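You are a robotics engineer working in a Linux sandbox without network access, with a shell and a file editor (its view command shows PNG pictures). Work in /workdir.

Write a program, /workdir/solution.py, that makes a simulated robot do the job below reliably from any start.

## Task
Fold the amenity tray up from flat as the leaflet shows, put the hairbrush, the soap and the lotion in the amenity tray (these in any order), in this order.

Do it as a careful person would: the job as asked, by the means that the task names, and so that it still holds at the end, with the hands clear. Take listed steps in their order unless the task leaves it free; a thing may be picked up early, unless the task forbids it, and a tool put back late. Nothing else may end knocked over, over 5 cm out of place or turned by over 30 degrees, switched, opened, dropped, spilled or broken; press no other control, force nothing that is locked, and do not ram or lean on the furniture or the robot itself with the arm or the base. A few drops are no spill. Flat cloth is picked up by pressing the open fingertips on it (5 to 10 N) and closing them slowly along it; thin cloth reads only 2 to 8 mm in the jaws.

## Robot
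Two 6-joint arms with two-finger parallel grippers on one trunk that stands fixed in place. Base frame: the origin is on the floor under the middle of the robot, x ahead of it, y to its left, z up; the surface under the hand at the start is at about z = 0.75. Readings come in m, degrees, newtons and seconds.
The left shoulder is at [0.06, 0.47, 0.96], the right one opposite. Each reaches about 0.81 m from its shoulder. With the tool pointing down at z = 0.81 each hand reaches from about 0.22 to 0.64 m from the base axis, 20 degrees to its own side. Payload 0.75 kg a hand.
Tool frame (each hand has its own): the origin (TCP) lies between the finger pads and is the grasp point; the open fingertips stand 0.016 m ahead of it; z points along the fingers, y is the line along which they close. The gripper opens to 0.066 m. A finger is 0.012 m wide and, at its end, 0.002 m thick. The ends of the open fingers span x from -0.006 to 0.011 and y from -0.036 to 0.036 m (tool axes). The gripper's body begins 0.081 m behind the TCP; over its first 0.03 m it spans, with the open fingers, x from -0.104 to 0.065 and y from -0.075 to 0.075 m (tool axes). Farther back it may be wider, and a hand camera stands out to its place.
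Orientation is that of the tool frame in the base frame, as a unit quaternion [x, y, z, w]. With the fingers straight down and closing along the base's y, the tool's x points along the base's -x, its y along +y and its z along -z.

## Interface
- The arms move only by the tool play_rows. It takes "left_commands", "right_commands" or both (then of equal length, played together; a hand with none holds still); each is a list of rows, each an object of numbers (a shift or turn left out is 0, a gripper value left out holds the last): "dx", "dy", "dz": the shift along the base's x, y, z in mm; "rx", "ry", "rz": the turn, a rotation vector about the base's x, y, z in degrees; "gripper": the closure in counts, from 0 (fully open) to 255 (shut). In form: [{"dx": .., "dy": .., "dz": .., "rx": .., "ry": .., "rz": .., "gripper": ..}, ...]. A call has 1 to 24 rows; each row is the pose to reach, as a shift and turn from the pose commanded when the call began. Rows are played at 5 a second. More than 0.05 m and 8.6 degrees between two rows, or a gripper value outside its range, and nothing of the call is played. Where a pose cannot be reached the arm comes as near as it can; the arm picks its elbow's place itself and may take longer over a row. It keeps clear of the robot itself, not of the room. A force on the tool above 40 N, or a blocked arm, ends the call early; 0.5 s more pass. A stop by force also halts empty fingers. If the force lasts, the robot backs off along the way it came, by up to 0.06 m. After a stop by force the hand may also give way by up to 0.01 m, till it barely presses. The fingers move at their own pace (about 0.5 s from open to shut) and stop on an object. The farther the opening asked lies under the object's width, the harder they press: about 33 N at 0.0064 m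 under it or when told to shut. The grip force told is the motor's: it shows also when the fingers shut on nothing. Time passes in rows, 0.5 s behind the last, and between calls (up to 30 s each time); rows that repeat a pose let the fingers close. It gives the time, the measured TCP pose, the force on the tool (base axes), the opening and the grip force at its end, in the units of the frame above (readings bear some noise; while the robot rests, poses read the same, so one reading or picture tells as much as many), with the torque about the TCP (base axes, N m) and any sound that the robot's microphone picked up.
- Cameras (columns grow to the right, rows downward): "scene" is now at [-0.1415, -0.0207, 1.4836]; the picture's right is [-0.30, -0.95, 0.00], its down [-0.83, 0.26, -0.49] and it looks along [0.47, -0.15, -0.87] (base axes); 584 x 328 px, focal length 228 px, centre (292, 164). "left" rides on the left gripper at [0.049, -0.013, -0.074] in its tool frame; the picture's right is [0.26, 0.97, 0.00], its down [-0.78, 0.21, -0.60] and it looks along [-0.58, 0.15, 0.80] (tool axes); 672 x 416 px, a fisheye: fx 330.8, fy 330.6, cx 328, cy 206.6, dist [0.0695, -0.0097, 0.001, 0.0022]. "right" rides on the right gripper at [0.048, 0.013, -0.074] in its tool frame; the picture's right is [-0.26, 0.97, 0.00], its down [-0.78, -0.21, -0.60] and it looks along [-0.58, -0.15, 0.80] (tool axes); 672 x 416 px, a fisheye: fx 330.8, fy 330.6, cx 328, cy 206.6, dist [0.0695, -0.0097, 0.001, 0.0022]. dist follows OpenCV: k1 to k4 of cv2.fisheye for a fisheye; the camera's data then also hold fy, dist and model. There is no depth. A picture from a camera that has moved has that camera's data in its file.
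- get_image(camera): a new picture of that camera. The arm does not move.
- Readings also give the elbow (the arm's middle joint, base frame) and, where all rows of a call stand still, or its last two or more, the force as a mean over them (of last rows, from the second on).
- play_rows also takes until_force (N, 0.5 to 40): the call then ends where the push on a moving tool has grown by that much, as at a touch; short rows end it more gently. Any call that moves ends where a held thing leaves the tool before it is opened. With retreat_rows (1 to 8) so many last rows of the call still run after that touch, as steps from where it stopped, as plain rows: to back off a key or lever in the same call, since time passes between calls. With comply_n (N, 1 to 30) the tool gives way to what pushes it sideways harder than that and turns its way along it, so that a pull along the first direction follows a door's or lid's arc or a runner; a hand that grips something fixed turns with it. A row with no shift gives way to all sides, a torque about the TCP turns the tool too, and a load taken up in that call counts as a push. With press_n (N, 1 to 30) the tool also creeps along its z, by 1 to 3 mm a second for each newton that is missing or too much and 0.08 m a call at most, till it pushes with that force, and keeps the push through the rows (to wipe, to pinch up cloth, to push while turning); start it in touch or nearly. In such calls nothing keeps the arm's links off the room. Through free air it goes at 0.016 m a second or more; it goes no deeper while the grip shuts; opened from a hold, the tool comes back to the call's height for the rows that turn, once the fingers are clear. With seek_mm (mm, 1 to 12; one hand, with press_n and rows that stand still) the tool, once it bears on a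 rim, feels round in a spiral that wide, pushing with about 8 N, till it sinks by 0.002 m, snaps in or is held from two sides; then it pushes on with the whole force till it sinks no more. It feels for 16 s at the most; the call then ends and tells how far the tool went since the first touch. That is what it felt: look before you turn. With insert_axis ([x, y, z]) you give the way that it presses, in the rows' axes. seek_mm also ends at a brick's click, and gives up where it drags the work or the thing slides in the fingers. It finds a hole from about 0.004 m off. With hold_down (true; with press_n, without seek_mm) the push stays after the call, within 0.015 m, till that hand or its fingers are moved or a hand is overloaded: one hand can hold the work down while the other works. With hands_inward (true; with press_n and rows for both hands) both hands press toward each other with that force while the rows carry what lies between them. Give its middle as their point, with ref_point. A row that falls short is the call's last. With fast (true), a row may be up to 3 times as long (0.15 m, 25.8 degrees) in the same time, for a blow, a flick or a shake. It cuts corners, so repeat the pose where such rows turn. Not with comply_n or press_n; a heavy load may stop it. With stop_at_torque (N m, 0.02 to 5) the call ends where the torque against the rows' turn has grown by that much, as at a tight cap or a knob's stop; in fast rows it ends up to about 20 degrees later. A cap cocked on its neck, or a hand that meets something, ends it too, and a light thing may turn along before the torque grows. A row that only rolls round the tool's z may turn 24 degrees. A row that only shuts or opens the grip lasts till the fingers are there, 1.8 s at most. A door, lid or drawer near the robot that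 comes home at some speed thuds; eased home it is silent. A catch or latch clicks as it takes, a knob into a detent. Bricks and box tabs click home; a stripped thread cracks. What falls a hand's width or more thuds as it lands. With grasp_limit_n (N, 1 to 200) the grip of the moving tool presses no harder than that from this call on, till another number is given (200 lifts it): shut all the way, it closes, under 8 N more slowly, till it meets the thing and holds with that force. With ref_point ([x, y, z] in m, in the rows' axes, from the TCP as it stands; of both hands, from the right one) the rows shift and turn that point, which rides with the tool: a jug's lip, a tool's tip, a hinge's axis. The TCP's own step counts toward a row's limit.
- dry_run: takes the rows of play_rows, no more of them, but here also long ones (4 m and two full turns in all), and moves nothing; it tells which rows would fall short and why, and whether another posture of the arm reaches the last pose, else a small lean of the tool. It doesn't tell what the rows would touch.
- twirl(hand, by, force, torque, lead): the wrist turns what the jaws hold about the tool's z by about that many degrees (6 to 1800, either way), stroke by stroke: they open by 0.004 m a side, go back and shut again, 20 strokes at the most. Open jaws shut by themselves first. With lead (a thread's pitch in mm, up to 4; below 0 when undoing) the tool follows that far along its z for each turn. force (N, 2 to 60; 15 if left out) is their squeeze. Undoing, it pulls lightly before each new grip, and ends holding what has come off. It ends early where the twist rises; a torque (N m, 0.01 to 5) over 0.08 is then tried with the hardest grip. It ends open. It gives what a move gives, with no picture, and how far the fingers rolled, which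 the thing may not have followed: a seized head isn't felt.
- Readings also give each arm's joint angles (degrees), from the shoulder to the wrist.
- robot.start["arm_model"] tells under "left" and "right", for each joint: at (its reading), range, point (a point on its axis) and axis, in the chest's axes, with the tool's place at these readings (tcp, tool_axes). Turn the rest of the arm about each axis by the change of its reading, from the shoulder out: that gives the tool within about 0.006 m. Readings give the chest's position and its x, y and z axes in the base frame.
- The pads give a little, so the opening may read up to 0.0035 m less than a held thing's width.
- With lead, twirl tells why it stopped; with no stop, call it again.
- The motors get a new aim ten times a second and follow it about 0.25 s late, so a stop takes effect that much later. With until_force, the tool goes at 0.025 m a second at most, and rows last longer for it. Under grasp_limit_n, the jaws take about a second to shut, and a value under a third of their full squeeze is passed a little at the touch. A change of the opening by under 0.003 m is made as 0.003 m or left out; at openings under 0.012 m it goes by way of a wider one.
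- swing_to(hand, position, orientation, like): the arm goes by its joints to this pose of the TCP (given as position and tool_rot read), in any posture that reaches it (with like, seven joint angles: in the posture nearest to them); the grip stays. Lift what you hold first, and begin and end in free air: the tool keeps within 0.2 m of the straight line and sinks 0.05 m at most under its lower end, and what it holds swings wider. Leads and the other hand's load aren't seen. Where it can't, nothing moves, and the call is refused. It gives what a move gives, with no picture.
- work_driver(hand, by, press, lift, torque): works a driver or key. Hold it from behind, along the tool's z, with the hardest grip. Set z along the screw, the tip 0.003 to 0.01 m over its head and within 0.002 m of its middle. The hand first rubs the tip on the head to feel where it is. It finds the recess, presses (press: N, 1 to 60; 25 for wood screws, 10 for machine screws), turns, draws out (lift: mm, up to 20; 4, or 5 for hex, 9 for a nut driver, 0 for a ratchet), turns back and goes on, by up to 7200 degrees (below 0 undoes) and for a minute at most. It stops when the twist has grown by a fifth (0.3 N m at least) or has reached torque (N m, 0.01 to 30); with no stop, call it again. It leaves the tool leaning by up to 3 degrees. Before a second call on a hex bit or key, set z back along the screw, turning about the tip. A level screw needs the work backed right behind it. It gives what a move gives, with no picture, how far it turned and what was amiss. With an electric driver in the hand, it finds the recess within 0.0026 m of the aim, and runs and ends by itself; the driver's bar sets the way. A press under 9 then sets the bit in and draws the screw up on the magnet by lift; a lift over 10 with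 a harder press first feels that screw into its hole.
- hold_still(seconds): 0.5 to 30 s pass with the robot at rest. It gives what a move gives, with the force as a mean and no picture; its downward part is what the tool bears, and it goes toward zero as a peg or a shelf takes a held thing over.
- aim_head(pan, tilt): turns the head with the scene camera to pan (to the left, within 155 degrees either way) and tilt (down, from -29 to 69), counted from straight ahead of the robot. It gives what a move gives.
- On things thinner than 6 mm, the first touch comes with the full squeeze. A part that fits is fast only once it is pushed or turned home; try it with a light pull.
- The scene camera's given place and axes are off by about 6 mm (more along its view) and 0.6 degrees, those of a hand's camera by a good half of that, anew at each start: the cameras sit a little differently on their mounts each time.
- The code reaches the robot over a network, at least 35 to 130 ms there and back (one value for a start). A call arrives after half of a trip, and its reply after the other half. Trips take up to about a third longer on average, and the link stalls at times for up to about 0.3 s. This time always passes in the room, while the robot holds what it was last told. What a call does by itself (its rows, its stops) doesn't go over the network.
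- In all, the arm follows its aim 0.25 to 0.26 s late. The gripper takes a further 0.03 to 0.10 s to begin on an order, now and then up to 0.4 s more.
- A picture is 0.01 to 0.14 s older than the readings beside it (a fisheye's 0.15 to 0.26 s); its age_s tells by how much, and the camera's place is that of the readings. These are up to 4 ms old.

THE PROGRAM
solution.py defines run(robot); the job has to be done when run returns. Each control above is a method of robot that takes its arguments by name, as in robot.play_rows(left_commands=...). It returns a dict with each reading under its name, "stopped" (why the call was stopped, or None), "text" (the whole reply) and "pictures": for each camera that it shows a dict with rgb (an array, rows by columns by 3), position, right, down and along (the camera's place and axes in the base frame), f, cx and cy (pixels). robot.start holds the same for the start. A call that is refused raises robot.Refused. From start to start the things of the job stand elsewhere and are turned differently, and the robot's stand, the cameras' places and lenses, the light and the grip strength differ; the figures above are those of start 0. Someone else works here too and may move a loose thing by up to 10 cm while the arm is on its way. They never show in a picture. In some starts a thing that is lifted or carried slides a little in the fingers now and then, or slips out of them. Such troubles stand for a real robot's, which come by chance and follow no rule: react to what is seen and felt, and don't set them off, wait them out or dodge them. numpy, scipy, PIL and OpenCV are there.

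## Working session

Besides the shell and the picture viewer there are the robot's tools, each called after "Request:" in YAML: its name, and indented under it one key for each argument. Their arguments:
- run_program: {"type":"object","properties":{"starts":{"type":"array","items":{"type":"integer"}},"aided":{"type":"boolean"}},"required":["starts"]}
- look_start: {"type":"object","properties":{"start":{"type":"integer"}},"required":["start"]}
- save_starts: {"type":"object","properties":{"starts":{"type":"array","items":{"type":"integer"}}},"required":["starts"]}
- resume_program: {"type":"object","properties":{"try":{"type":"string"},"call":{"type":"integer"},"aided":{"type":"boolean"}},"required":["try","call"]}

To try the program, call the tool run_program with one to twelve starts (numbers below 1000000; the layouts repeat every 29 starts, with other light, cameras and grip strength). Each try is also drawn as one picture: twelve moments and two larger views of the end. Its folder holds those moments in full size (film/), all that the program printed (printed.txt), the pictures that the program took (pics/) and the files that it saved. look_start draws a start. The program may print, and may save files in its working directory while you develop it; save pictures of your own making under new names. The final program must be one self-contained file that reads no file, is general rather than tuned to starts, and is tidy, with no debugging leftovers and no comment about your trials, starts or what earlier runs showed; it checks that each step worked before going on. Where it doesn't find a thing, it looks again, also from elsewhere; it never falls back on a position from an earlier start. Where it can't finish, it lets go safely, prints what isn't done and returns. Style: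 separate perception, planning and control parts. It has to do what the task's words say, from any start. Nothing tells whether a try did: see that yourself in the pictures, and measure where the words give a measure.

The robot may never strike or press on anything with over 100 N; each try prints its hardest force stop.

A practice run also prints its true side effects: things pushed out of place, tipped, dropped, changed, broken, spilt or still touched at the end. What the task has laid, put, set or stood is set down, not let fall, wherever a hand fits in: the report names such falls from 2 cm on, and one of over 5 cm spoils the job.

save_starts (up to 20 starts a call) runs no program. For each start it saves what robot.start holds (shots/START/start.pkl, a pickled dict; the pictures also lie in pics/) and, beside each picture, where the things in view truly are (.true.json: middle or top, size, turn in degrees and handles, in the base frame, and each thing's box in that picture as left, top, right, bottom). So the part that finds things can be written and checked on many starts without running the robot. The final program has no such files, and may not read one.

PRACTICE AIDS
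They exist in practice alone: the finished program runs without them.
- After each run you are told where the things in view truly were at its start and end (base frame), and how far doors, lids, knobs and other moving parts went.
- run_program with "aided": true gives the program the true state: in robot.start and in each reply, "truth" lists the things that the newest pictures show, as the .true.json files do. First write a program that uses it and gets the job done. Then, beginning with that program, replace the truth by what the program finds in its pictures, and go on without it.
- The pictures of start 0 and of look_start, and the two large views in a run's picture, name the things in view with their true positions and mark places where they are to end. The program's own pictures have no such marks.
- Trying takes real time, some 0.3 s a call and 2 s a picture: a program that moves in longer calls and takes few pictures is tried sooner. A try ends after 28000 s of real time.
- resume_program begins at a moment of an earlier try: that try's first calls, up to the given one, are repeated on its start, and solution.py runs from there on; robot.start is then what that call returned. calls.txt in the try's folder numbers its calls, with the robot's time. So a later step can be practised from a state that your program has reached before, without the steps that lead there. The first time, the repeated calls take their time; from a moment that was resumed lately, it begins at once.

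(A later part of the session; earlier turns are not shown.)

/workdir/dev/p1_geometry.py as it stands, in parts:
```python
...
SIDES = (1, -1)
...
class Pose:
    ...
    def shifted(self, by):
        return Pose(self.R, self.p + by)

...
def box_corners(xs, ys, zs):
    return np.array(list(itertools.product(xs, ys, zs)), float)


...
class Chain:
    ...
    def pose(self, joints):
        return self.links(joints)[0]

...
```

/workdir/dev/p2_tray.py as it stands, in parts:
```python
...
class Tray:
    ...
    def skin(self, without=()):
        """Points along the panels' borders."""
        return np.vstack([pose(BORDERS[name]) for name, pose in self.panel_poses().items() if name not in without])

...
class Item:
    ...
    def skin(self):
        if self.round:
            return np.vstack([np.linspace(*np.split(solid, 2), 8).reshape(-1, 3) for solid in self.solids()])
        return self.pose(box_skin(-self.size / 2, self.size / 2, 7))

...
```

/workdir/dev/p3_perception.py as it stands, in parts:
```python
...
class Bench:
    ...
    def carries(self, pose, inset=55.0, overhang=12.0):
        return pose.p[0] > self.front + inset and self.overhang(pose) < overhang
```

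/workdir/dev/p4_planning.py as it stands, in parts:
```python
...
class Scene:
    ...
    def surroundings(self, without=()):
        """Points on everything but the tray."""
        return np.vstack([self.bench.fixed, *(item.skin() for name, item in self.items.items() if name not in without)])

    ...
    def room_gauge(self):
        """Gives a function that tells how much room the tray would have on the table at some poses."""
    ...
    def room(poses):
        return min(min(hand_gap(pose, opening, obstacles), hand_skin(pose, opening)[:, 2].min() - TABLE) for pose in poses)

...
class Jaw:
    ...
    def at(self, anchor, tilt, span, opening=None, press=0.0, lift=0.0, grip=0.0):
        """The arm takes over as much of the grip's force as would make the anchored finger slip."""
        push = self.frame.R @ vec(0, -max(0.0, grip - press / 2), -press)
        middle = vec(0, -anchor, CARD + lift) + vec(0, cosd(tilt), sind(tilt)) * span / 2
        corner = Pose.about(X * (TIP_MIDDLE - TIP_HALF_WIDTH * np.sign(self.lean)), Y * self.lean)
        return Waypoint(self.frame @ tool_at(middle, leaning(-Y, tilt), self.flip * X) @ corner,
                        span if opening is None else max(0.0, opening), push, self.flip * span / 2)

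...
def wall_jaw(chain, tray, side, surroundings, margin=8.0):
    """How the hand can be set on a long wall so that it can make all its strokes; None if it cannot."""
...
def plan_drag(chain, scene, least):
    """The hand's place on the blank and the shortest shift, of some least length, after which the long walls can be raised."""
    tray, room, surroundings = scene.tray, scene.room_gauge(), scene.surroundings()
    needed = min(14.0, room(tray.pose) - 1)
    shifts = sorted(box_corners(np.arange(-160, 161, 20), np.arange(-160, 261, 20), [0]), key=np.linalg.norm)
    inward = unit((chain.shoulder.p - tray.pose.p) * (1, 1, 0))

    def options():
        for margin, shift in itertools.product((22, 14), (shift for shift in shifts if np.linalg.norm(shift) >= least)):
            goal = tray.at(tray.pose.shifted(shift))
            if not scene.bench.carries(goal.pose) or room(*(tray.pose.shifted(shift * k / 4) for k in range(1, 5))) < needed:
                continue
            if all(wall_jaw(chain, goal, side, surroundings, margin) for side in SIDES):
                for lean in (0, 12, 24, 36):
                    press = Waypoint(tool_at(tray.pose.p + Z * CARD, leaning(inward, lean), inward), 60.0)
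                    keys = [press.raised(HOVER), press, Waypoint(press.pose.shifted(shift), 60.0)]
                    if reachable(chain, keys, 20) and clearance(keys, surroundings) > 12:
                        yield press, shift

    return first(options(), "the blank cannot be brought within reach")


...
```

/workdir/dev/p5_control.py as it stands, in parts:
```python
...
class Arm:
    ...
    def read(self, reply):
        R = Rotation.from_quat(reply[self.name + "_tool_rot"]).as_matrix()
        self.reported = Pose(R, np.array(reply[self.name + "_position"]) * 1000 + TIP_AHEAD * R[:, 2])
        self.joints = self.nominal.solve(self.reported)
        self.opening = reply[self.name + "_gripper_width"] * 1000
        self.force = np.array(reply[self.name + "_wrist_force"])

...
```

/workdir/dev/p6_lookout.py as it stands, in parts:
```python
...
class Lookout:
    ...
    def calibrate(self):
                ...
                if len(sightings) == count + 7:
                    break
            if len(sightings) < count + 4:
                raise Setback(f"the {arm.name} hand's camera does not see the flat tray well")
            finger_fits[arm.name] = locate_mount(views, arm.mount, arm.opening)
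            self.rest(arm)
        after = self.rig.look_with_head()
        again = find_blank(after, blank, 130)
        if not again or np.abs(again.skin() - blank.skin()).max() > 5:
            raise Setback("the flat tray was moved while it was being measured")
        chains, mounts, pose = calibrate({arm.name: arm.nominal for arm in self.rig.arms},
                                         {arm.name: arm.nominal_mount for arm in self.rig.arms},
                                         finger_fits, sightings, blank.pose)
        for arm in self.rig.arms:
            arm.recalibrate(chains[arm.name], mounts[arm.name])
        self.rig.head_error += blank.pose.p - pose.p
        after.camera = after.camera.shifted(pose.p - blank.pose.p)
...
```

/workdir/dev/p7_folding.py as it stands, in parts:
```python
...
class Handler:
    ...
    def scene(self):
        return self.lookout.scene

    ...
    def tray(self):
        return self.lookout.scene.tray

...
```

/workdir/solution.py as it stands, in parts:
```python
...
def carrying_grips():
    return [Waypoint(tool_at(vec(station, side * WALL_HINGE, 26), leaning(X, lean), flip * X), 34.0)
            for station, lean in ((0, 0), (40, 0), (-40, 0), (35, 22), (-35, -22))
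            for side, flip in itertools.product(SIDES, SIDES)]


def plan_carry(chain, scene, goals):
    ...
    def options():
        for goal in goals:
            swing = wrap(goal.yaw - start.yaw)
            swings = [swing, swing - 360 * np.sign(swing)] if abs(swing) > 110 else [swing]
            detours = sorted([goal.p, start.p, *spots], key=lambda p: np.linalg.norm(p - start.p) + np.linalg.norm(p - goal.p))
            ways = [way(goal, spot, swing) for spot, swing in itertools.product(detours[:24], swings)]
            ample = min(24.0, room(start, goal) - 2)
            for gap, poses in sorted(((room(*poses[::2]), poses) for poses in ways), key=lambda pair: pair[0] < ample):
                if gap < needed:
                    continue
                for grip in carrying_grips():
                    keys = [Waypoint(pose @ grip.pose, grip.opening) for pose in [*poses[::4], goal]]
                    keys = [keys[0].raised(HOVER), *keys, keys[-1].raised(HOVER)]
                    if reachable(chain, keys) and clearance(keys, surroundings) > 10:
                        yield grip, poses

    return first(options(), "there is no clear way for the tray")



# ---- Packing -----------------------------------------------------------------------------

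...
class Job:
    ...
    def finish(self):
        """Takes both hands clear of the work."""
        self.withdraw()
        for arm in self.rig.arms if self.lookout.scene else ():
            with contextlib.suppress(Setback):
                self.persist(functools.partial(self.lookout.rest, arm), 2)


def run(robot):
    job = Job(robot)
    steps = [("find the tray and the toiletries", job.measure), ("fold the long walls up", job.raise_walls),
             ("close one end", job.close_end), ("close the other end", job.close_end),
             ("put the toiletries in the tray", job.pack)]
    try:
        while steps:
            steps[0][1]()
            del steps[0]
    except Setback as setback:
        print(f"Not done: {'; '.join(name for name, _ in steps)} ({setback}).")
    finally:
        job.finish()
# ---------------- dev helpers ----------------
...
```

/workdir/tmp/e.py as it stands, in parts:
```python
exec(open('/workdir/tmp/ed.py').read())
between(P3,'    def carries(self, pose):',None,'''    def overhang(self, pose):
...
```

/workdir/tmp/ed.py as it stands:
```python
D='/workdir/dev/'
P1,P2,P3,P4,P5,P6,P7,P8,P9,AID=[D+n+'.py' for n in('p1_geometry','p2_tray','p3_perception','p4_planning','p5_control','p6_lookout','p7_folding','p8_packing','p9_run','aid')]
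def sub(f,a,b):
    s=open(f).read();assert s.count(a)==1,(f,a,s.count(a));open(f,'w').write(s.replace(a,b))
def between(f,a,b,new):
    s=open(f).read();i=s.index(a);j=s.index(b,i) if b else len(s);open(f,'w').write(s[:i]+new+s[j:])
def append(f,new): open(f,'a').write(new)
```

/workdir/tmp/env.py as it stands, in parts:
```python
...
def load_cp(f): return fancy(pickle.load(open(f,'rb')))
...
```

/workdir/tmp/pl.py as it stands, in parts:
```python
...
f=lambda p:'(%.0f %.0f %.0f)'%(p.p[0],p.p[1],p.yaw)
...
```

View /workdir/runs/086_start114/film.png

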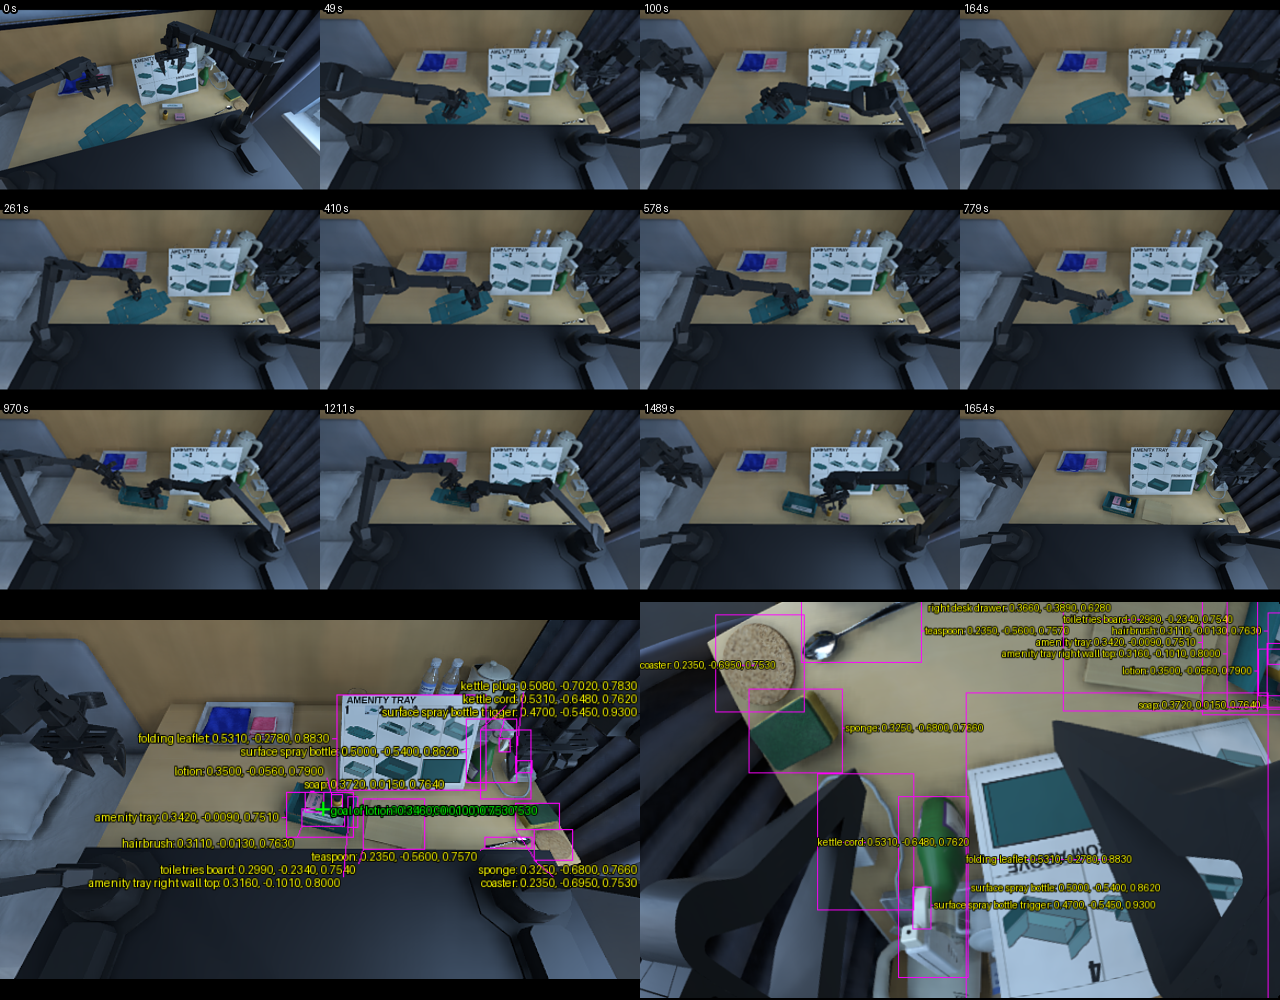

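```bash
cd /workdir; cat > tmp/e_.py <<'E'
exec(open('/workdir/tmp/ed.py').read())
between(P4,'        for margin, shift in itertools.product((22, 14), (shift for shift in shifts','            if all(wall_jaw(chain, goal, side','''        for (margin, gap), shift in itertools.product(((22, 32), (22, 20), (14, 12)), shifts):
            goal = tray.at(tray.pose.shifted(shift))
            if not scene.bench.carries(goal.pose) or room(goal.pose) < gap:
                continue
            if room(*(tray.pose.shifted(shift * k / 4) for k in range(1, 4))) < min(gap, room(tray.pose) - 1):
                continue
''')
sub(P4,'''    needed = min(14.0, room(tray.pose) - 1)
    shifts = sorted(box_corners(np.arange(-160, 161, 20), np.arange(-160, 261, 20), [0]), key=np.linalg.norm)
''','''    grid = box_corners(np.arange(-160, 161, 20), np.arange(-160, 261, 20), [0])
    shifts = sorted((shift for shift in grid if np.linalg.norm(shift) >= least), key=np.linalg.norm)
''')
sub(P6,'np.abs(again.skin() - blank.skin()).max() > 5:','np.abs(again.skin() - blank.skin()).max() > 11:')
E
python3 tmp/e_.py; cat tmp/pl.py; cat > tmp/dr.py <<'E'
exec(open('/workdir/tmp/env.py').read())
for d in sorted(glob.glob('/workdir/runs/08[36]_start*')):
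    fs=sorted(glob.glob(d+'/cp*.pkl'),key=lambda f:int(f.split('cp')[-1][:-4]))
    cp=load_cp(fs[0]);rig,sc=cp['rig'],cp['lk'].scene;t0=time.time();room=sc.room_gauge()
    jaws=[wall_jaw(rig.left.chain,sc.tray,s,sc.surroundings()) for s in SIDES]
    try: p,s=plan_drag(rig.left.chain,sc,20);txt=f'{s[:2]} room {room(sc.tray.pose.shifted(s)):.0f}'
    except Setback as e: txt=str(e)
    print(d[-12:],sc.tray.pose.p[:2],'room %.0f'%room(sc.tray.pose),'ok' if all(jaws) else 'DRAG',txt,'%.0fs'%(time.time()-t0),flush=True)
E
python3 tmp/dr.py
```

```text
exec(open('/workdir/tmp/env.py').read())
def scene_of(s):
    st=start(s);T=truth(s);L,R=Arm('left',st),Arm('right',st)
    import os
    f=f'/workdir/runs/055_start{s}/views.pkl'
    tray=Tray(Pose.level(*np.array(T['amenity tray']['centre'][:2])*1000,TABLE,T['amenity tray']['yaw']))
    items=[it.at(Pose.level(*np.array(T[it.name]['centre'])*1000,T[it.name]['yaw'])) for it in ITEMS]
    p=st['pictures']['scene'];v=View(p,reported_camera(p));b=Bench(v,tray,items,0)
    x0=b.front if b.front>240 else 205
    lf=T.get('folding leaflet');lx,ly=(lf['centre'][0]*1000-96,lf['centre'][1]*1000+215) if lf else (x0+235,-10 if T['soap']['centre'][1]>-0.25 else -90)
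    b.fixed=np.vstack([(lambda P:P+X*(P[:,2:]-750)*0.44)(box_skin(vec(lx-6,ly-430,750),vec(lx+100,ly,1020),14)),box_skin(vec(x0+400,130,750),vec(x0+560,460,880),14),box_corners([PLATFORM_FRONT],np.arange(-560,561,12),np.arange(TABLE,PLATFORM_TOP,12)),Bench.board_under(items)])
    return L,R,Scene(b,tray,items)
f=lambda p:'(%.0f %.0f %.0f)'%(p.p[0],p.p[1],p.yaw)
if __name__=='__main__':
  for s in map(int,sys.argv[1:]):
    L,R,sc=scene_of(s);t0=time.time();txt=f'{s} x0 {sc.bench.front:.0f} {f(sc.tray.pose)}'
    try:
        st=[wall_jaw(L.chain,sc.tray,k,sc.surroundings()) for k in SIDES]
        if not all(st):
            pr,sh=plan_drag(L.chain,sc,20);txt+=f' drag {sh[:2]}';sc.tray=sc.tray.at(sc.tray.pose.shifted(sh))
        else: txt+=f' st {st}'
        sc.tray=sc.tray.with_folds({('wall',k):89 for k in SIDES})
        for end in (0,1):
            if end==0 and abs(wrap(sc.tray.pose.yaw-80))>90: sc.tray=sc.tray.reversed()
            H=holding_poses(sc.tray);g,path=plan_carry(L.chain,sc,work_poses(L.chain,R.chain,sc,H));sc.tray=sc.tray.at(path[-1]);h=plan_hold(R.chain,path[-1],H,sc.surroundings(),3)[0].pose;hl=path[-1].inverse()@h
            txt+=f' | {f(path[-1])} n{len(path)} gx{g.pose.p[0]:.0f} H{len(H)} lean {np.degrees(np.arccos(-h.R[2,2])):.0f} at {hl.p[:2]} to {bearing(-hl.R[0,2],-hl.R[1,2]):.0f}'
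            sc.tray=sc.tray.with_folds({**end_folds(1,90,90,90),('ear',1,1):90,('ear',1,-1):90}).reversed()
    except Setback as e: txt+=' FAIL '+str(e)
    print(txt,'%.0fs'%(time.time()-t0),flush=True)
/083_start58 [476.1 237.2] room 40 DRAG [-40.  20.] room 40 3s
/083_start61 [472.5 152.9] room 40 ok [-20.   0.] room 40 0s
/083_start70 [489.5  82. ] room 40 DRAG [-40.  40.] room 40 4s
/083_start71 [525.1 185.1] room 40 ok [-20.  20.] room 40 2s
/083_start72 [554.  209.1] room 40 DRAG [-80. 140.] room 40 15s
/083_start73 [553.6 194.7] room 37 DRAG [-100.   60.] room 40 12s
/083_start74 [397.7 247.1] room 40 ok [-20.   0.] room 36 1s
/083_start75 [392.2 110.6] room 34 DRAG [  0. 100.] room 40 4s
/083_start77 [511.1 145.7] room 40 DRAG [-80.  40.] room 40 12s
/083_start78 [488.4 126.9] room 40 ok [-20.   0.] room 40 1s
/083_start83 [536.3 236. ] room 40 DRAG [-100.   40.] room 40 12s
/083_start85 [308.2 127.8] room 1 DRAG [80. 40.] room 33 1s
086_start104 [391.8 111.1] room 29 DRAG [-20.  60.] room 37 3s
086_start105 [530.6 232.3] room 40 DRAG [-60.   0.] room 40 4s
086_start109 [338.5  12.1] room 26 DRAG [40. 80.] room 40 3s
086_start110 [446.7 142.2] room 35 ok [-20.   0.] room 35 0s
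086_start111 [461.6 129.4] room 40 DRAG [-60.   0.] room 40 6s
086_start113 [356.7  75. ] room 1 DRAG [ 60. 160.] room 40 3s
086_start114 [308.3 127.6] room 1 DRAG [60. 40.] room 33 1s
086_start115 [443.9 221.6] room 40 ok [-20.   0.] room 40 0s
/086_start89 [403.5 109.7] room 40 ok [-20.   0.] room 39 0s
/086_start93 [448.  107.9] room 28 ok [ 0. 20.] room 40 0s
/086_start96 [527.9 181.1] room 36 DRAG [-60.   0.] room 40 3s
/086_start98 [319.9  34.2] room 1 DRAG [ 80. 200.] room 40 7s
```

```bash
cd /workdir; cat > tmp/e_.py <<'E'
exec(open('/workdir/tmp/ed.py').read())
between(P4,'            ample = min(24.0','                for grip in carrying_grips():','''            ample = min(24.0, room(goal) - 2)
            for poses in sorted(ways, key=lambda poses: room(*poses[3::2], goal) < ample):
                if room(*poses[::2]) < needed:
                    continue
''')
sub(P4,'''"there is no clear way for the tray")



''','''"there is no clear way for the tray")


''')
E
python3 tmp/e_.py; python3 dev/build.py; cat dev/build.py; python3 - <<'E'
import ast,re
src=open('/workdir/solution.py').read();t=ast.parse(src)
names=set()
for n in ast.walk(t):
    if isinstance(n,(ast.FunctionDef,ast.ClassDef)): names.add(n.name)
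    if isinstance(n,(ast.Import,ast.ImportFrom)): names|={(a.asname or a.name).split('.')[0] for a in n.names}
for n in t.body:
    if isinstance(n,ast.Assign): names|={x.id for tt in n.targets for x in ast.walk(tt) if isinstance(x,ast.Name)}
print([k for k in names if len(re.findall(r'\b'+k+r'\b',src))<2 and not k.startswith('__')])
print(len(src.split('\n')),max(map(len,src.split('\n'))),sum(len(l)>130 for l in src.split('\n')))
E
sed -n 1,234p dev/p1_geometry.py
```

```text
import sys,glob,base64,zlib
src=''.join(open(f).read() for f in sorted(glob.glob('/workdir/dev/p[0-9]*.py')))
if len(sys.argv)>1:
    src+=open('/workdir/dev/aid.py').read()+''.join(open(f'/workdir/dev/{e}.py').read() for e in sys.argv[1].split(','))
    if len(sys.argv)>2: src+='\nSTATE=%r\n'%base64.b64encode(zlib.compress(open(sys.argv[2],'rb').read()))
src=src.rstrip()+'\n'
compile(src,'solution.py','exec');open('/workdir/solution.py','w').write(src)
['run']
2381 132 3
"""Folds the roll-end amenity tray and packs the hairbrush, the soap and the lotion into it.

Lengths are in millimetres and angles in degrees, except at the robot's interface.
"""
import contextlib
import copy
import functools
import itertools
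import re
from dataclasses import dataclass, field, replace

import cv2
import numpy as np
from scipy import ndimage
from scipy.optimize import least_squares
from scipy.spatial import ConvexHull, cKDTree
from scipy.spatial.transform import Rotation

# ======================================================================================
# Geometry
# ======================================================================================

X, Y, Z = np.eye(3)
SIDES = (1, -1)
TABLE = 750.0


def vec(*values):
    return np.array(values, float)


def unit(v):
    v = np.asarray(v, float)
    return v / (np.linalg.norm(v, axis=-1, keepdims=True) + 1e-12)


def sind(angle):
    return np.sin(np.radians(angle))


def cosd(angle):
    return np.cos(np.radians(angle))


def bearing(x, y):
    return np.degrees(np.arctan2(y, x))


def wrap(angle, period=360.0):
    return (angle + period / 2) % period - period / 2


def ramp(value, low, high):
    return np.clip((value - low) / (high - low), 0, 1)


def turn(rotation_vector):
    """The matrix of a rotation vector."""
    return cv2.Rodrigues(np.radians(np.asarray(rotation_vector, float)))[0]


def turn_of(matrix):
    """The rotation vector of a matrix."""
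    return Rotation.from_matrix(matrix).as_rotvec(degrees=True)


def axes_from(z, x):
    """Axes with the given z, and with x as near to the given one as it can be."""
    z = unit(z)
    x = unit(x - z * np.dot(x, z))
    return np.column_stack([x, np.cross(z, x), z])


class Pose:
    """A rigid placement: axes R and origin p."""

    def __init__(self, R=None, p=(0, 0, 0)):
        self.R = np.eye(3) if R is None else R
        self.p = np.array(p, float)

    @staticmethod
    def level(x, y, z, yaw):
        return Pose(turn(Z * yaw), (x, y, z))

    @staticmethod
    def about(point, rotation_vector):
        R = turn(rotation_vector)
        return Pose(R, point - R @ point)

    def __matmul__(self, other):
        return Pose(self.R @ other.R, self.R @ other.p + self.p)

    def __call__(self, points):
        return np.asarray(points, float) @ self.R.T + self.p

    def inverse(self):
        return Pose(self.R.T, -self.R.T @ self.p)

    def shifted(self, by):
        return Pose(self.R, self.p + by)

    def nudged(self, step):
        """Shifted by step[:3] and turned about its own origin by step[3:6]."""
        return Pose(turn(step[3:6]) @ self.R, self.p + step[:3])

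    def step_to(self, other):
        return np.r_[other.p - self.p, turn_of(other.R @ self.R.T)]

    @property
    def yaw(self):
        return bearing(self.R[0, 0], self.R[1, 0])


def box_corners(xs, ys, zs):
    return np.array(list(itertools.product(xs, ys, zs)), float)


def points_along(polygon, spacing):
    """Points along the sides of a closed polygon."""
    return np.vstack([np.linspace(a, b, int(np.linalg.norm(b - a) / spacing) + 1, endpoint=False)
                      for a, b in zip(polygon, np.roll(polygon, -1, axis=0))])


def box_skin(low, high, spacing):
    """Points on the faces of a box."""
    grid = box_corners(*(np.linspace(a, b, int((b - a) / spacing) + 2) for a, b in zip(low, high)))
    return grid[np.any((grid == low) | (grid == high), axis=1)]


# ======================================================================================
# Models of the robot
# ======================================================================================

JOINTS = [0, 1, 3, 4, 5, 6]
TIP_AHEAD = 16.0
FULL_OPENING = 66.0
TOOL_IN_LINK = np.array([[0, 0, 1], [0, 1, 0], [-1, 0, 0]], float)


@dataclass
class Chain:
    """An arm's kinematics. Poses are those of the tool's axes at the fingertips."""
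    sense: float
    shoulder: Pose
    lengths: np.ndarray
    zero: np.ndarray
    limits: np.ndarray

    @staticmethod
    def from_model(model, chest):
        points = (np.array(model["point"]) + chest) * 1000
        tcp = (np.array(model["tcp"]) + chest) * 1000
        upper, fore, hand = points[3] - points[1], points[5] - points[3], tcp - points[5]
        lean = bearing(upper[2], np.dot(upper, np.cross(model["axis"][1], Z))) - model["at"][1]
        lengths = np.linalg.norm([upper, fore, hand], axis=1) + [0, 0, TIP_AHEAD]
        return Chain(np.sign(model["axis"][0][2]), Pose(p=points[1]), lengths,
                     vec(0, lean, -90 - lean, 0, 0, 0), np.array(model["range"])[JOINTS])

    def links(self, joints):
        """The fingertips' pose, and each joint's axis and a point on it."""
        q = joints + self.zero
        s = self.sense
        waist = self.shoulder.R @ turn(Z * s * q[0])
        elbow = self.shoulder.p + waist @ vec(sind(q[1]), 0, cosd(q[1])) * self.lengths[0]
        forearm = waist @ turn(Y * (q[1] + q[2])) @ turn(X * s * q[3])
        wrist = elbow + forearm[:, 0] * self.lengths[1]
        hand = forearm @ turn(Y * q[4]) @ turn(X * s * q[5])
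        axes = [s * waist[:, 2], waist[:, 1], waist[:, 1], s * forearm[:, 0], forearm[:, 1], s * hand[:, 0]]
        points = [self.shoulder.p, self.shoulder.p, elbow, wrist, wrist, wrist]
        return Pose(hand @ TOOL_IN_LINK, wrist + hand[:, 0] * self.lengths[2]), np.array(axes), np.array(points)

    def pose(self, joints):
        return self.links(joints)[0]

    def solve(self, pose):
        """The joint angles for a pose, elbow up; an arm that falls short comes out straight."""
        local = self.shoulder.inverse() @ pose
        wrist = local.p - local.R[:, 2] * self.lengths[2]
        a, b = self.lengths[:2]
        span = np.clip(np.linalg.norm(wrist), 100, a + b - 1e-6)
        heading = bearing(wrist[0], wrist[1])
        rise = bearing(np.hypot(wrist[0], wrist[1]), wrist[2])
        lean = 90 - rise - np.degrees(np.arccos((a * a + span * span - b * b) / (2 * a * span)))
        pitch = np.degrees(np.arccos((b * b + span * span - a * a) / (2 * b * span))) - rise
        M = (turn(Z * heading) @ turn(Y * pitch)).T @ local.R @ TOOL_IN_LINK.T
        bend = np.degrees(np.arccos(np.clip(M[0, 0], -1, 1)))
        s = self.sense
        return vec(s * heading, lean, pitch - lean, s * bearing(-M[2, 0], M[1, 0]), bend,
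                   s * bearing(M[0, 2], M[0, 1])) - self.zero

    def spare_reach(self, pose):
        wrist = pose.p - pose.R[:, 2] * self.lengths[2]
        return self.lengths[:2].sum() - np.linalg.norm(wrist - self.shoulder.p)

    def reaches(self, pose, margin=0.0):
        joints = self.solve(pose)
        room = np.minimum(joints - self.limits[:, 0], self.limits[:, 1] - joints)
        return self.spare_reach(pose) > 2 + margin and room.min() > 2.5 + margin / 2 and joints[4] > 6 + margin / 2

    def way(self, start, goal):
        """Poses on the straight line to the goal, turned as the joints would turn the tool."""
        first, last = self.solve(start), self.solve(goal)
        count = int(max(np.abs(last - first).max() / 5.5, np.linalg.norm(goal.p - start.p) / 28)) + 1
        poses = []
        for share in np.arange(1, count + 1) / count:
            by_joints = self.pose(first + share * (last - first))
            straight = Pose(by_joints.R, start.p + share * (goal.p - start.p))
            poses.append(straight)
            outward = unit(straight.p - straight.R[:, 2] * self.lengths[2] - self.shoulder.p)
            straight.p -= outward * max(0.0, min(15.0, self.spare_reach(by_joints)) - self.spare_reach(straight))
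        return poses[:-1] + [goal]

    def loads(self, joints, contact):
        """The joints' torques from gravity (N m), and their torques per newton at a point of the tool."""
        tip, axes, points = self.links(joints)
        shoulder, elbow, wrist = points[1:4]
        masses = [(1, 0.80, (shoulder + 2 * elbow) / 3), (2, 0.32, 0.65 * elbow + 0.35 * wrist),
                  (3, 0.41, 0.15 * elbow + 0.85 * wrist), (4, 0.12, wrist + 45 * tip.R[:, 2]),
                  (5, 0.65, tip((-8, 0, -126)))]
        gravity = np.zeros(6)
        for link, mass, centre in masses:
            lever = (centre - points) / 1000
            torque = 9.81 * mass * (lever[:, 0] * axes[:, 1] - lever[:, 1] * axes[:, 0])
            gravity[:link + 1] += torque[:link + 1]
        return gravity, np.cross(axes, tip(contact) - points) / 1000

    def corrected(self, errors):
        """The chain with errors of its joints' zeros (6), its mounting (5) and its two long links."""
        return replace(self, zero=self.zero + errors[:6],
                       shoulder=self.shoulder.nudged(np.r_[errors[6:11], 0]),
                       lengths=self.lengths + np.r_[errors[11:13], 0])


SAG_PER_NM = vec(0, 0.158, 0.160, 0.75, 0.5, 0)
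```

```bash
cd /workdir; cat > tmp/e_.py <<'E'
exec(open('/workdir/tmp/ed.py').read())
sub(P9,'''    except Setback as setback:
        print(f"Not done: {'; '.join(name for name, _ in steps)} ({setback}).")
    finally:
        job.finish()''','''    except Exception as trouble:
        print(f"Not done: {'; '.join(name for name, _ in steps)} ({trouble}).")
    job.finish()''')
E
python3 tmp/e_.py; python3 dev/build.py; tail -22 solution.py
```

```text
        raise Setback("still outside: " + ", ".join(outside))

    def finish(self):
        """Takes both hands clear of the work."""
        self.withdraw()
        for arm in self.rig.arms if self.lookout.scene else ():
            with contextlib.suppress(Setback):
                self.persist(functools.partial(self.lookout.rest, arm), 2)


def run(robot):
    job = Job(robot)
    steps = [("find the tray and the toiletries", job.measure), ("fold the long walls up", job.raise_walls),
             ("close one end", job.close_end), ("close the other end", job.close_end),
             ("put the toiletries in the tray", job.pack)]
    try:
        while steps:
            steps[0][1]()
            del steps[0]
    except Exception as trouble:
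        print(f"Not done: {'; '.join(name for name, _ in steps)} ({trouble}).")
    job.finish()
```

Request:
run_program:
  starts: [200,201,202,203,204,205,206,207,208,209,210,211]

```text
start 200: the program ran to its end; ended at 1476 s after 653 calls; force stops 0; side effects: none; picture: runs/087_start200/film.png
truly, at the start (base frame, m): amenity tray middle [0.353, 0.073, 0.751], turned 38.0 degrees; hairbrush middle [0.298, -0.278, 0.768], turned -175.0 degrees; amenity tray inside top [0.351, 0.076, 0.753], turned 38.0 degrees; soap middle [0.346, -0.357, 0.769], turned -175.0 degrees; lotion middle [0.256, -0.366, 0.795], turned -175.0 degrees; folding leaflet middle [0.511, -0.376, 0.883], turned -91.0 degrees; amenity tray left outer wall middle [0.256, -0.002, 0.751], turned to 0.0 degrees (shut 90.0, open 0.0); amenity tray left wall top middle [0.234, -0.019, 0.751], turned to -0.0 degrees (shut 90.0, open 0.0); amenity tray left back ear middle [0.208, 0.064, 0.751], turned to 0.0 degrees (shut 90.0, open 0.0); amenity tray left inner wall middle [0.213, -0.035, 0.751], turned to -0.0 degrees (shut 90.0, open 0.0); amenity tray left front ear middle [0.307, -0.065, 0.751], turned to -0.0 degrees (shut 90.0, open 0.0); amenity tray back wall middle [0.302, 0.139, 0.751], turned to -0.0 degrees (shut 90.0, open 0.0); amenity tray front wall middle [0.404, 0.007, 0.751], turned to -0.0 degrees (shut 90.0, open 0.0); toiletries board middle [0.303, -0.326, 0.754], turned -175.0 degrees; surface spray bottle trigger middle [0.47, -0.645, 0.93], turned to -0.0 degrees (shut 0.0, open 20.0); amenity tray right outer wall middle [0.45, 0.148, 0.751], turned to 0.0 degrees (shut 90.0, open 0.0)
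truly, at the end (base frame, m): amenity tray middle [0.337, -0.013, 0.751], turned -115.0 degrees; hairbrush middle [0.307, -0.011, 0.763], turned 67.0 degrees; amenity tray inside top [0.341, -0.015, 0.753], turned -115.0 degrees; soap middle [0.375, 0.01, 0.764], turned 156.0 degrees; lotion middle [0.335, -0.061, 0.79], turned 40.0 degrees; surface spray bottle trigger middle [0.47, -0.645, 0.93], turned to -0.0 degrees (shut 0.0, open 20.0); toiletries board middle [0.303, -0.326, 0.754], turned -175.0 degrees; folding leaflet middle [0.511, -0.376, 0.883], turned -91.0 degrees; teaspoon middle [0.235, -0.66, 0.757], turned -82.0 degrees; surface spray bottle middle [0.5, -0.64, 0.862], turned 10.0 degrees; sponge middle [0.325, -0.78, 0.766]; right desk drawer middle [0.366, -0.489, 0.628], slid to 0.0 (shut 0.0, open 0.36); coaster middle [0.235, -0.795, 0.753], turned -90.0 degrees; amenity tray right wall top middle [0.298, -0.099, 0.799], turned to 91.7 degrees (shut 90.0, open 0.0); amenity tray right outer wall middle [0.296, -0.102, 0.776], turned to 89.4 degrees (shut 90.0, open 0.0)
truly, parts that move: amenity tray left outer wall turns from 90 (shut) to 0 (open) degrees: 0 at the start, -0.1 to 90.5 on the way, 89.4 at the end; amenity tray left wall top turns from 90 (shut) to 0 (open) degrees: -0 at the start, -0 to 99.5 on the way, 91.9 at the end; amenity tray left back ear turns from 90 (shut) to 0 (open) degrees: 0 at the start, -66 to 145.7 on the way, 89.5 at the end; amenity tray left inner wall turns from 90 (shut) to 0 (open) degrees: -0 at the start, -0 to 110.2 on the way, 87.3 at the end; amenity tray left front ear turns from 90 (shut) to 0 (open) degrees: -0 at the start, -54.6 to 137.6 on the way, 89.5 at the end; amenity tray back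 wall turns from 90 (shut) to 0 (open) degrees: -0 at the start, -0 to 156.5 on the way, 89.4 at the end; amenity tray front wall turns from 90 (shut) to 0 (open) degrees: -0 at the start, -0 to 153.3 on the way, 89.8 at the end; surface spray bottle trigger turns from 0 (shut) to 20 (open) degrees: -0 at the start, -0 to -0 on the way, -0 at the end

start 201: the program ran to its end; ended at 1408 s after 642 calls; force stops 0; side effects: none; picture: runs/087_start201/film.png
truly, at the start (base frame, m): amenity tray middle [0.31, 0.128, 0.751], turned 117.0 degrees; hairbrush middle [0.346, -0.247, 0.768], turned 75.0 degrees; amenity tray inside top [0.307, 0.126, 0.753], turned 117.0 degrees; soap middle [0.255, -0.264, 0.769], turned 75.0 degrees; lotion middle [0.279, -0.177, 0.795], turned 75.0 degrees; folding leaflet middle [0.519, -0.264, 0.883], turned -88.0 degrees; toiletries board middle [0.299, -0.234, 0.754], turned 75.0 degrees; amenity tray front wall middle [0.385, 0.165, 0.751], turned to -0.0 degrees (shut 90.0, open 0.0); amenity tray back wall middle [0.236, 0.09, 0.751], turned to -0.0 degrees (shut 90.0, open 0.0); amenity tray left inner wall middle [0.39, -0.03, 0.751], turned to -0.0 degrees (shut 90.0, open 0.0); amenity tray right outer wall middle [0.255, 0.237, 0.751], turned to 0.0 degrees (shut 90.0, open 0.0); amenity tray left outer wall middle [0.366, 0.018, 0.751], turned to 0.0 degrees (shut 90.0, open 0.0); amenity tray right front ear middle [0.329, 0.272, 0.751], turned to 0.0 degrees (shut 90.0, open 0.0); amenity tray left front ear middle [0.438, 0.057, 0.751], turned to -0.0 degrees (shut 90.0, open 0.0); amenity tray left wall top middle [0.378, -0.006, 0.751], turned to -0.0 degrees (shut 90.0, open 0.0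); amenity tray right wall top middle [0.243, 0.262, 0.751], turned to -0.0 degrees (shut 90.0, open 0.0)
truly, at the end (base frame, m): amenity tray middle [0.342, -0.007, 0.751], turned -106.0 degrees; hairbrush middle [0.311, -0.009, 0.763], turned -106.0 degrees; amenity tray inside top [0.346, -0.008, 0.753], turned -106.0 degrees; soap middle [0.373, 0.021, 0.764], turned 165.0 degrees; lotion middle [0.348, -0.052, 0.79], turned -92.0 degrees; surface spray bottle trigger middle [0.47, -0.545, 0.93], turned to -0.0 degrees (shut 0.0, open 20.0); teaspoon middle [0.235, -0.56, 0.757], turned -82.0 degrees; surface spray bottle middle [0.5, -0.54, 0.862], turned 10.0 degrees; sponge middle [0.325, -0.68, 0.766]; coaster middle [0.235, -0.695, 0.753], turned -90.0 degrees; toiletries board middle [0.3, -0.234, 0.754], turned 75.0 degrees; folding leaflet middle [0.519, -0.264, 0.883], turned -88.0 degrees; kettle cord middle [0.531, -0.648, 0.762]; kettle plug middle [0.508, -0.702, 0.783], turned -90.0 degrees; right desk drawer middle [0.366, -0.389, 0.628], slid to 0.0 (shut 0.0, open 0.36); amenity tray right wall top middle [0.315, -0.098, 0.799], turned to 91.5 degrees (shut 90.0, open 0.0)
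truly, parts that move: amenity tray front wall turns from 90 (shut) to 0 (open) degrees: -0 at the start, -0 to 149.5 on the way, 90 at the end; amenity tray back wall turns from 90 (shut) to 0 (open) degrees: -0 at the start, -0 to 144.8 on the way, 89.4 at the end; amenity tray left inner wall turns from 90 (shut) to 0 (open) degrees: -0 at the start, -0 to 110.3 on the way, 87.2 at the end; amenity tray right outer wall turns from 90 (shut) to 0 (open) degrees: 0 at the start, -0.1 to 90.5 on the way, 89.4 at the end; amenity tray left outer wall turns from 90 (shut) to 0 (open) degrees: 0 at the start, -0.1 to 90.4 on the way, 89.4 at the end; amenity tray right front ear turns from 90 (shut) to 0 (open) degrees: 0 at the start, -31.9 to 145.7 on the way, 89.5 at the end; amenity tray left front ear turns from 90 (shut) to 0 (open) degrees: -0 at the start, -31.9 to 136.6 on the way, 89.5 at the end; amenity tray left wall top turns from 90 (shut) to 0 (open) degrees: -0 at the start, -0 to 99.6 on the way, 92 at the end

start 202: the program ran to its end; ended at 1372 s after 607 calls; force stops 0; side effects: none; picture: runs/087_start202/film.png
truly, at the start (base frame, m): amenity tray middle [0.442, 0.222, 0.751], turned 82.0 degrees; hairbrush middle [0.387, -0.279, 0.768], turned -25.0 degrees; amenity tray inside top [0.438, 0.222, 0.753], turned 82.0 degrees; soap middle [0.386, -0.187, 0.769], turned -25.0 degrees; lotion middle [0.467, -0.225, 0.795], turned -25.0 degrees; amenity tray back wall middle [0.359, 0.234, 0.751], turned to -0.0 degrees (shut 90.0, open 0.0); amenity tray left back ear middle [0.343, 0.114, 0.751], turned to 0.0 degrees (shut 90.0, open 0.0); amenity tray left outer wall middle [0.424, 0.1, 0.751], turned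 to 0.0 degrees (shut 90.0, open 0.0); amenity tray left wall top middle [0.42, 0.073, 0.751], turned to -0.0 degrees (shut 90.0, open 0.0); amenity tray left inner wall middle [0.416, 0.047, 0.751], turned to -0.0 degrees (shut 90.0, open 0.0); amenity tray front wall middle [0.524, 0.209, 0.751], turned to -0.0 degrees (shut 90.0, open 0.0); amenity tray left front ear middle [0.505, 0.09, 0.751], turned to -0.0 degrees (shut 90.0, open 0.0); amenity tray right back ear middle [0.379, 0.353, 0.751], turned to -0.0 degrees (shut 90.0, open 0.0); amenity tray right outer wall middle [0.46, 0.343, 0.751], turned to 0.0 degrees (shut 90.0, open 0.0); amenity tray right wall top middle [0.464, 0.37, 0.751], turned to -0.0 degrees (shut 90.0, open 0.0); amenity tray right front ear middle [0.54, 0.329, 0.751], turned to 0.0 degrees (shut 90.0, open 0.0)
truly, at the end (base frame, m): amenity tray middle [0.362, 0.0, 0.751], turned -90.0 degrees; hairbrush middle [0.333, -0.01, 0.763], turned -90.0 degrees; amenity tray inside top [0.366, 0.0, 0.753], turned -90.0 degrees; soap middle [0.384, 0.037, 0.764], turned 0.0 degrees; lotion middle [0.379, -0.044, 0.79], turned -145.0 degrees; teaspoon middle [0.335, -0.56, 0.757], turned -82.0 degrees; surface spray bottle trigger middle [0.57, -0.545, 0.93], turned to -0.0 degrees (shut 0.0, open 20.0); coaster middle [0.335, -0.695, 0.753], turned -90.0 degrees; sponge middle [0.425, -0.68, 0.766]; toiletries board middle [0.407, -0.235, 0.754], turned -25.0 degrees; surface spray bottle middle [0.6, -0.54, 0.862], turned 10.0 degrees
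truly, parts that move: amenity tray back wall turns from 90 (shut) to 0 (open) degrees: -0 at the start, -0 to 154.7 on the way, 89.4 at the end; amenity tray left back ear turns from 90 (shut) to 0 (open) degrees: 0 at the start, -59.2 to 145 on the way, 89.5 at the end; amenity tray left outer wall turns from 90 (shut) to 0 (open) degrees: 0 at the start, -0.1 to 90.5 on the way, 89.4 at the end; amenity tray left wall top turns from 90 (shut) to 0 (open) degrees: -0 at the start, -0 to 99.1 on the way, 90.6 at the end; amenity tray left inner wall turns from 90 (shut) to 0 (open) degrees: -0 at the start, -0 to 107.6 on the way, 88.5 at the end; amenity tray front wall turns from 90 (shut) to 0 (open) degrees: -0 at the start, -0 to 145.8 on the way, 90 at the end; amenity tray left front ear turns from 90 (shut) to 0 (open) degrees: -0 at the start, -21.2 to 137.5 on the way, 89.5 at the end; amenity tray right back ear turns from 90 (shut) to 0 (open) degrees: -0 at the start, -59.2 to 137.4 on the way, 89.5 at the end

start 203: the program ran to its end; ended at 1511 s after 637 calls; force stops 0; side effects: none; picture: runs/087_start203/film.png
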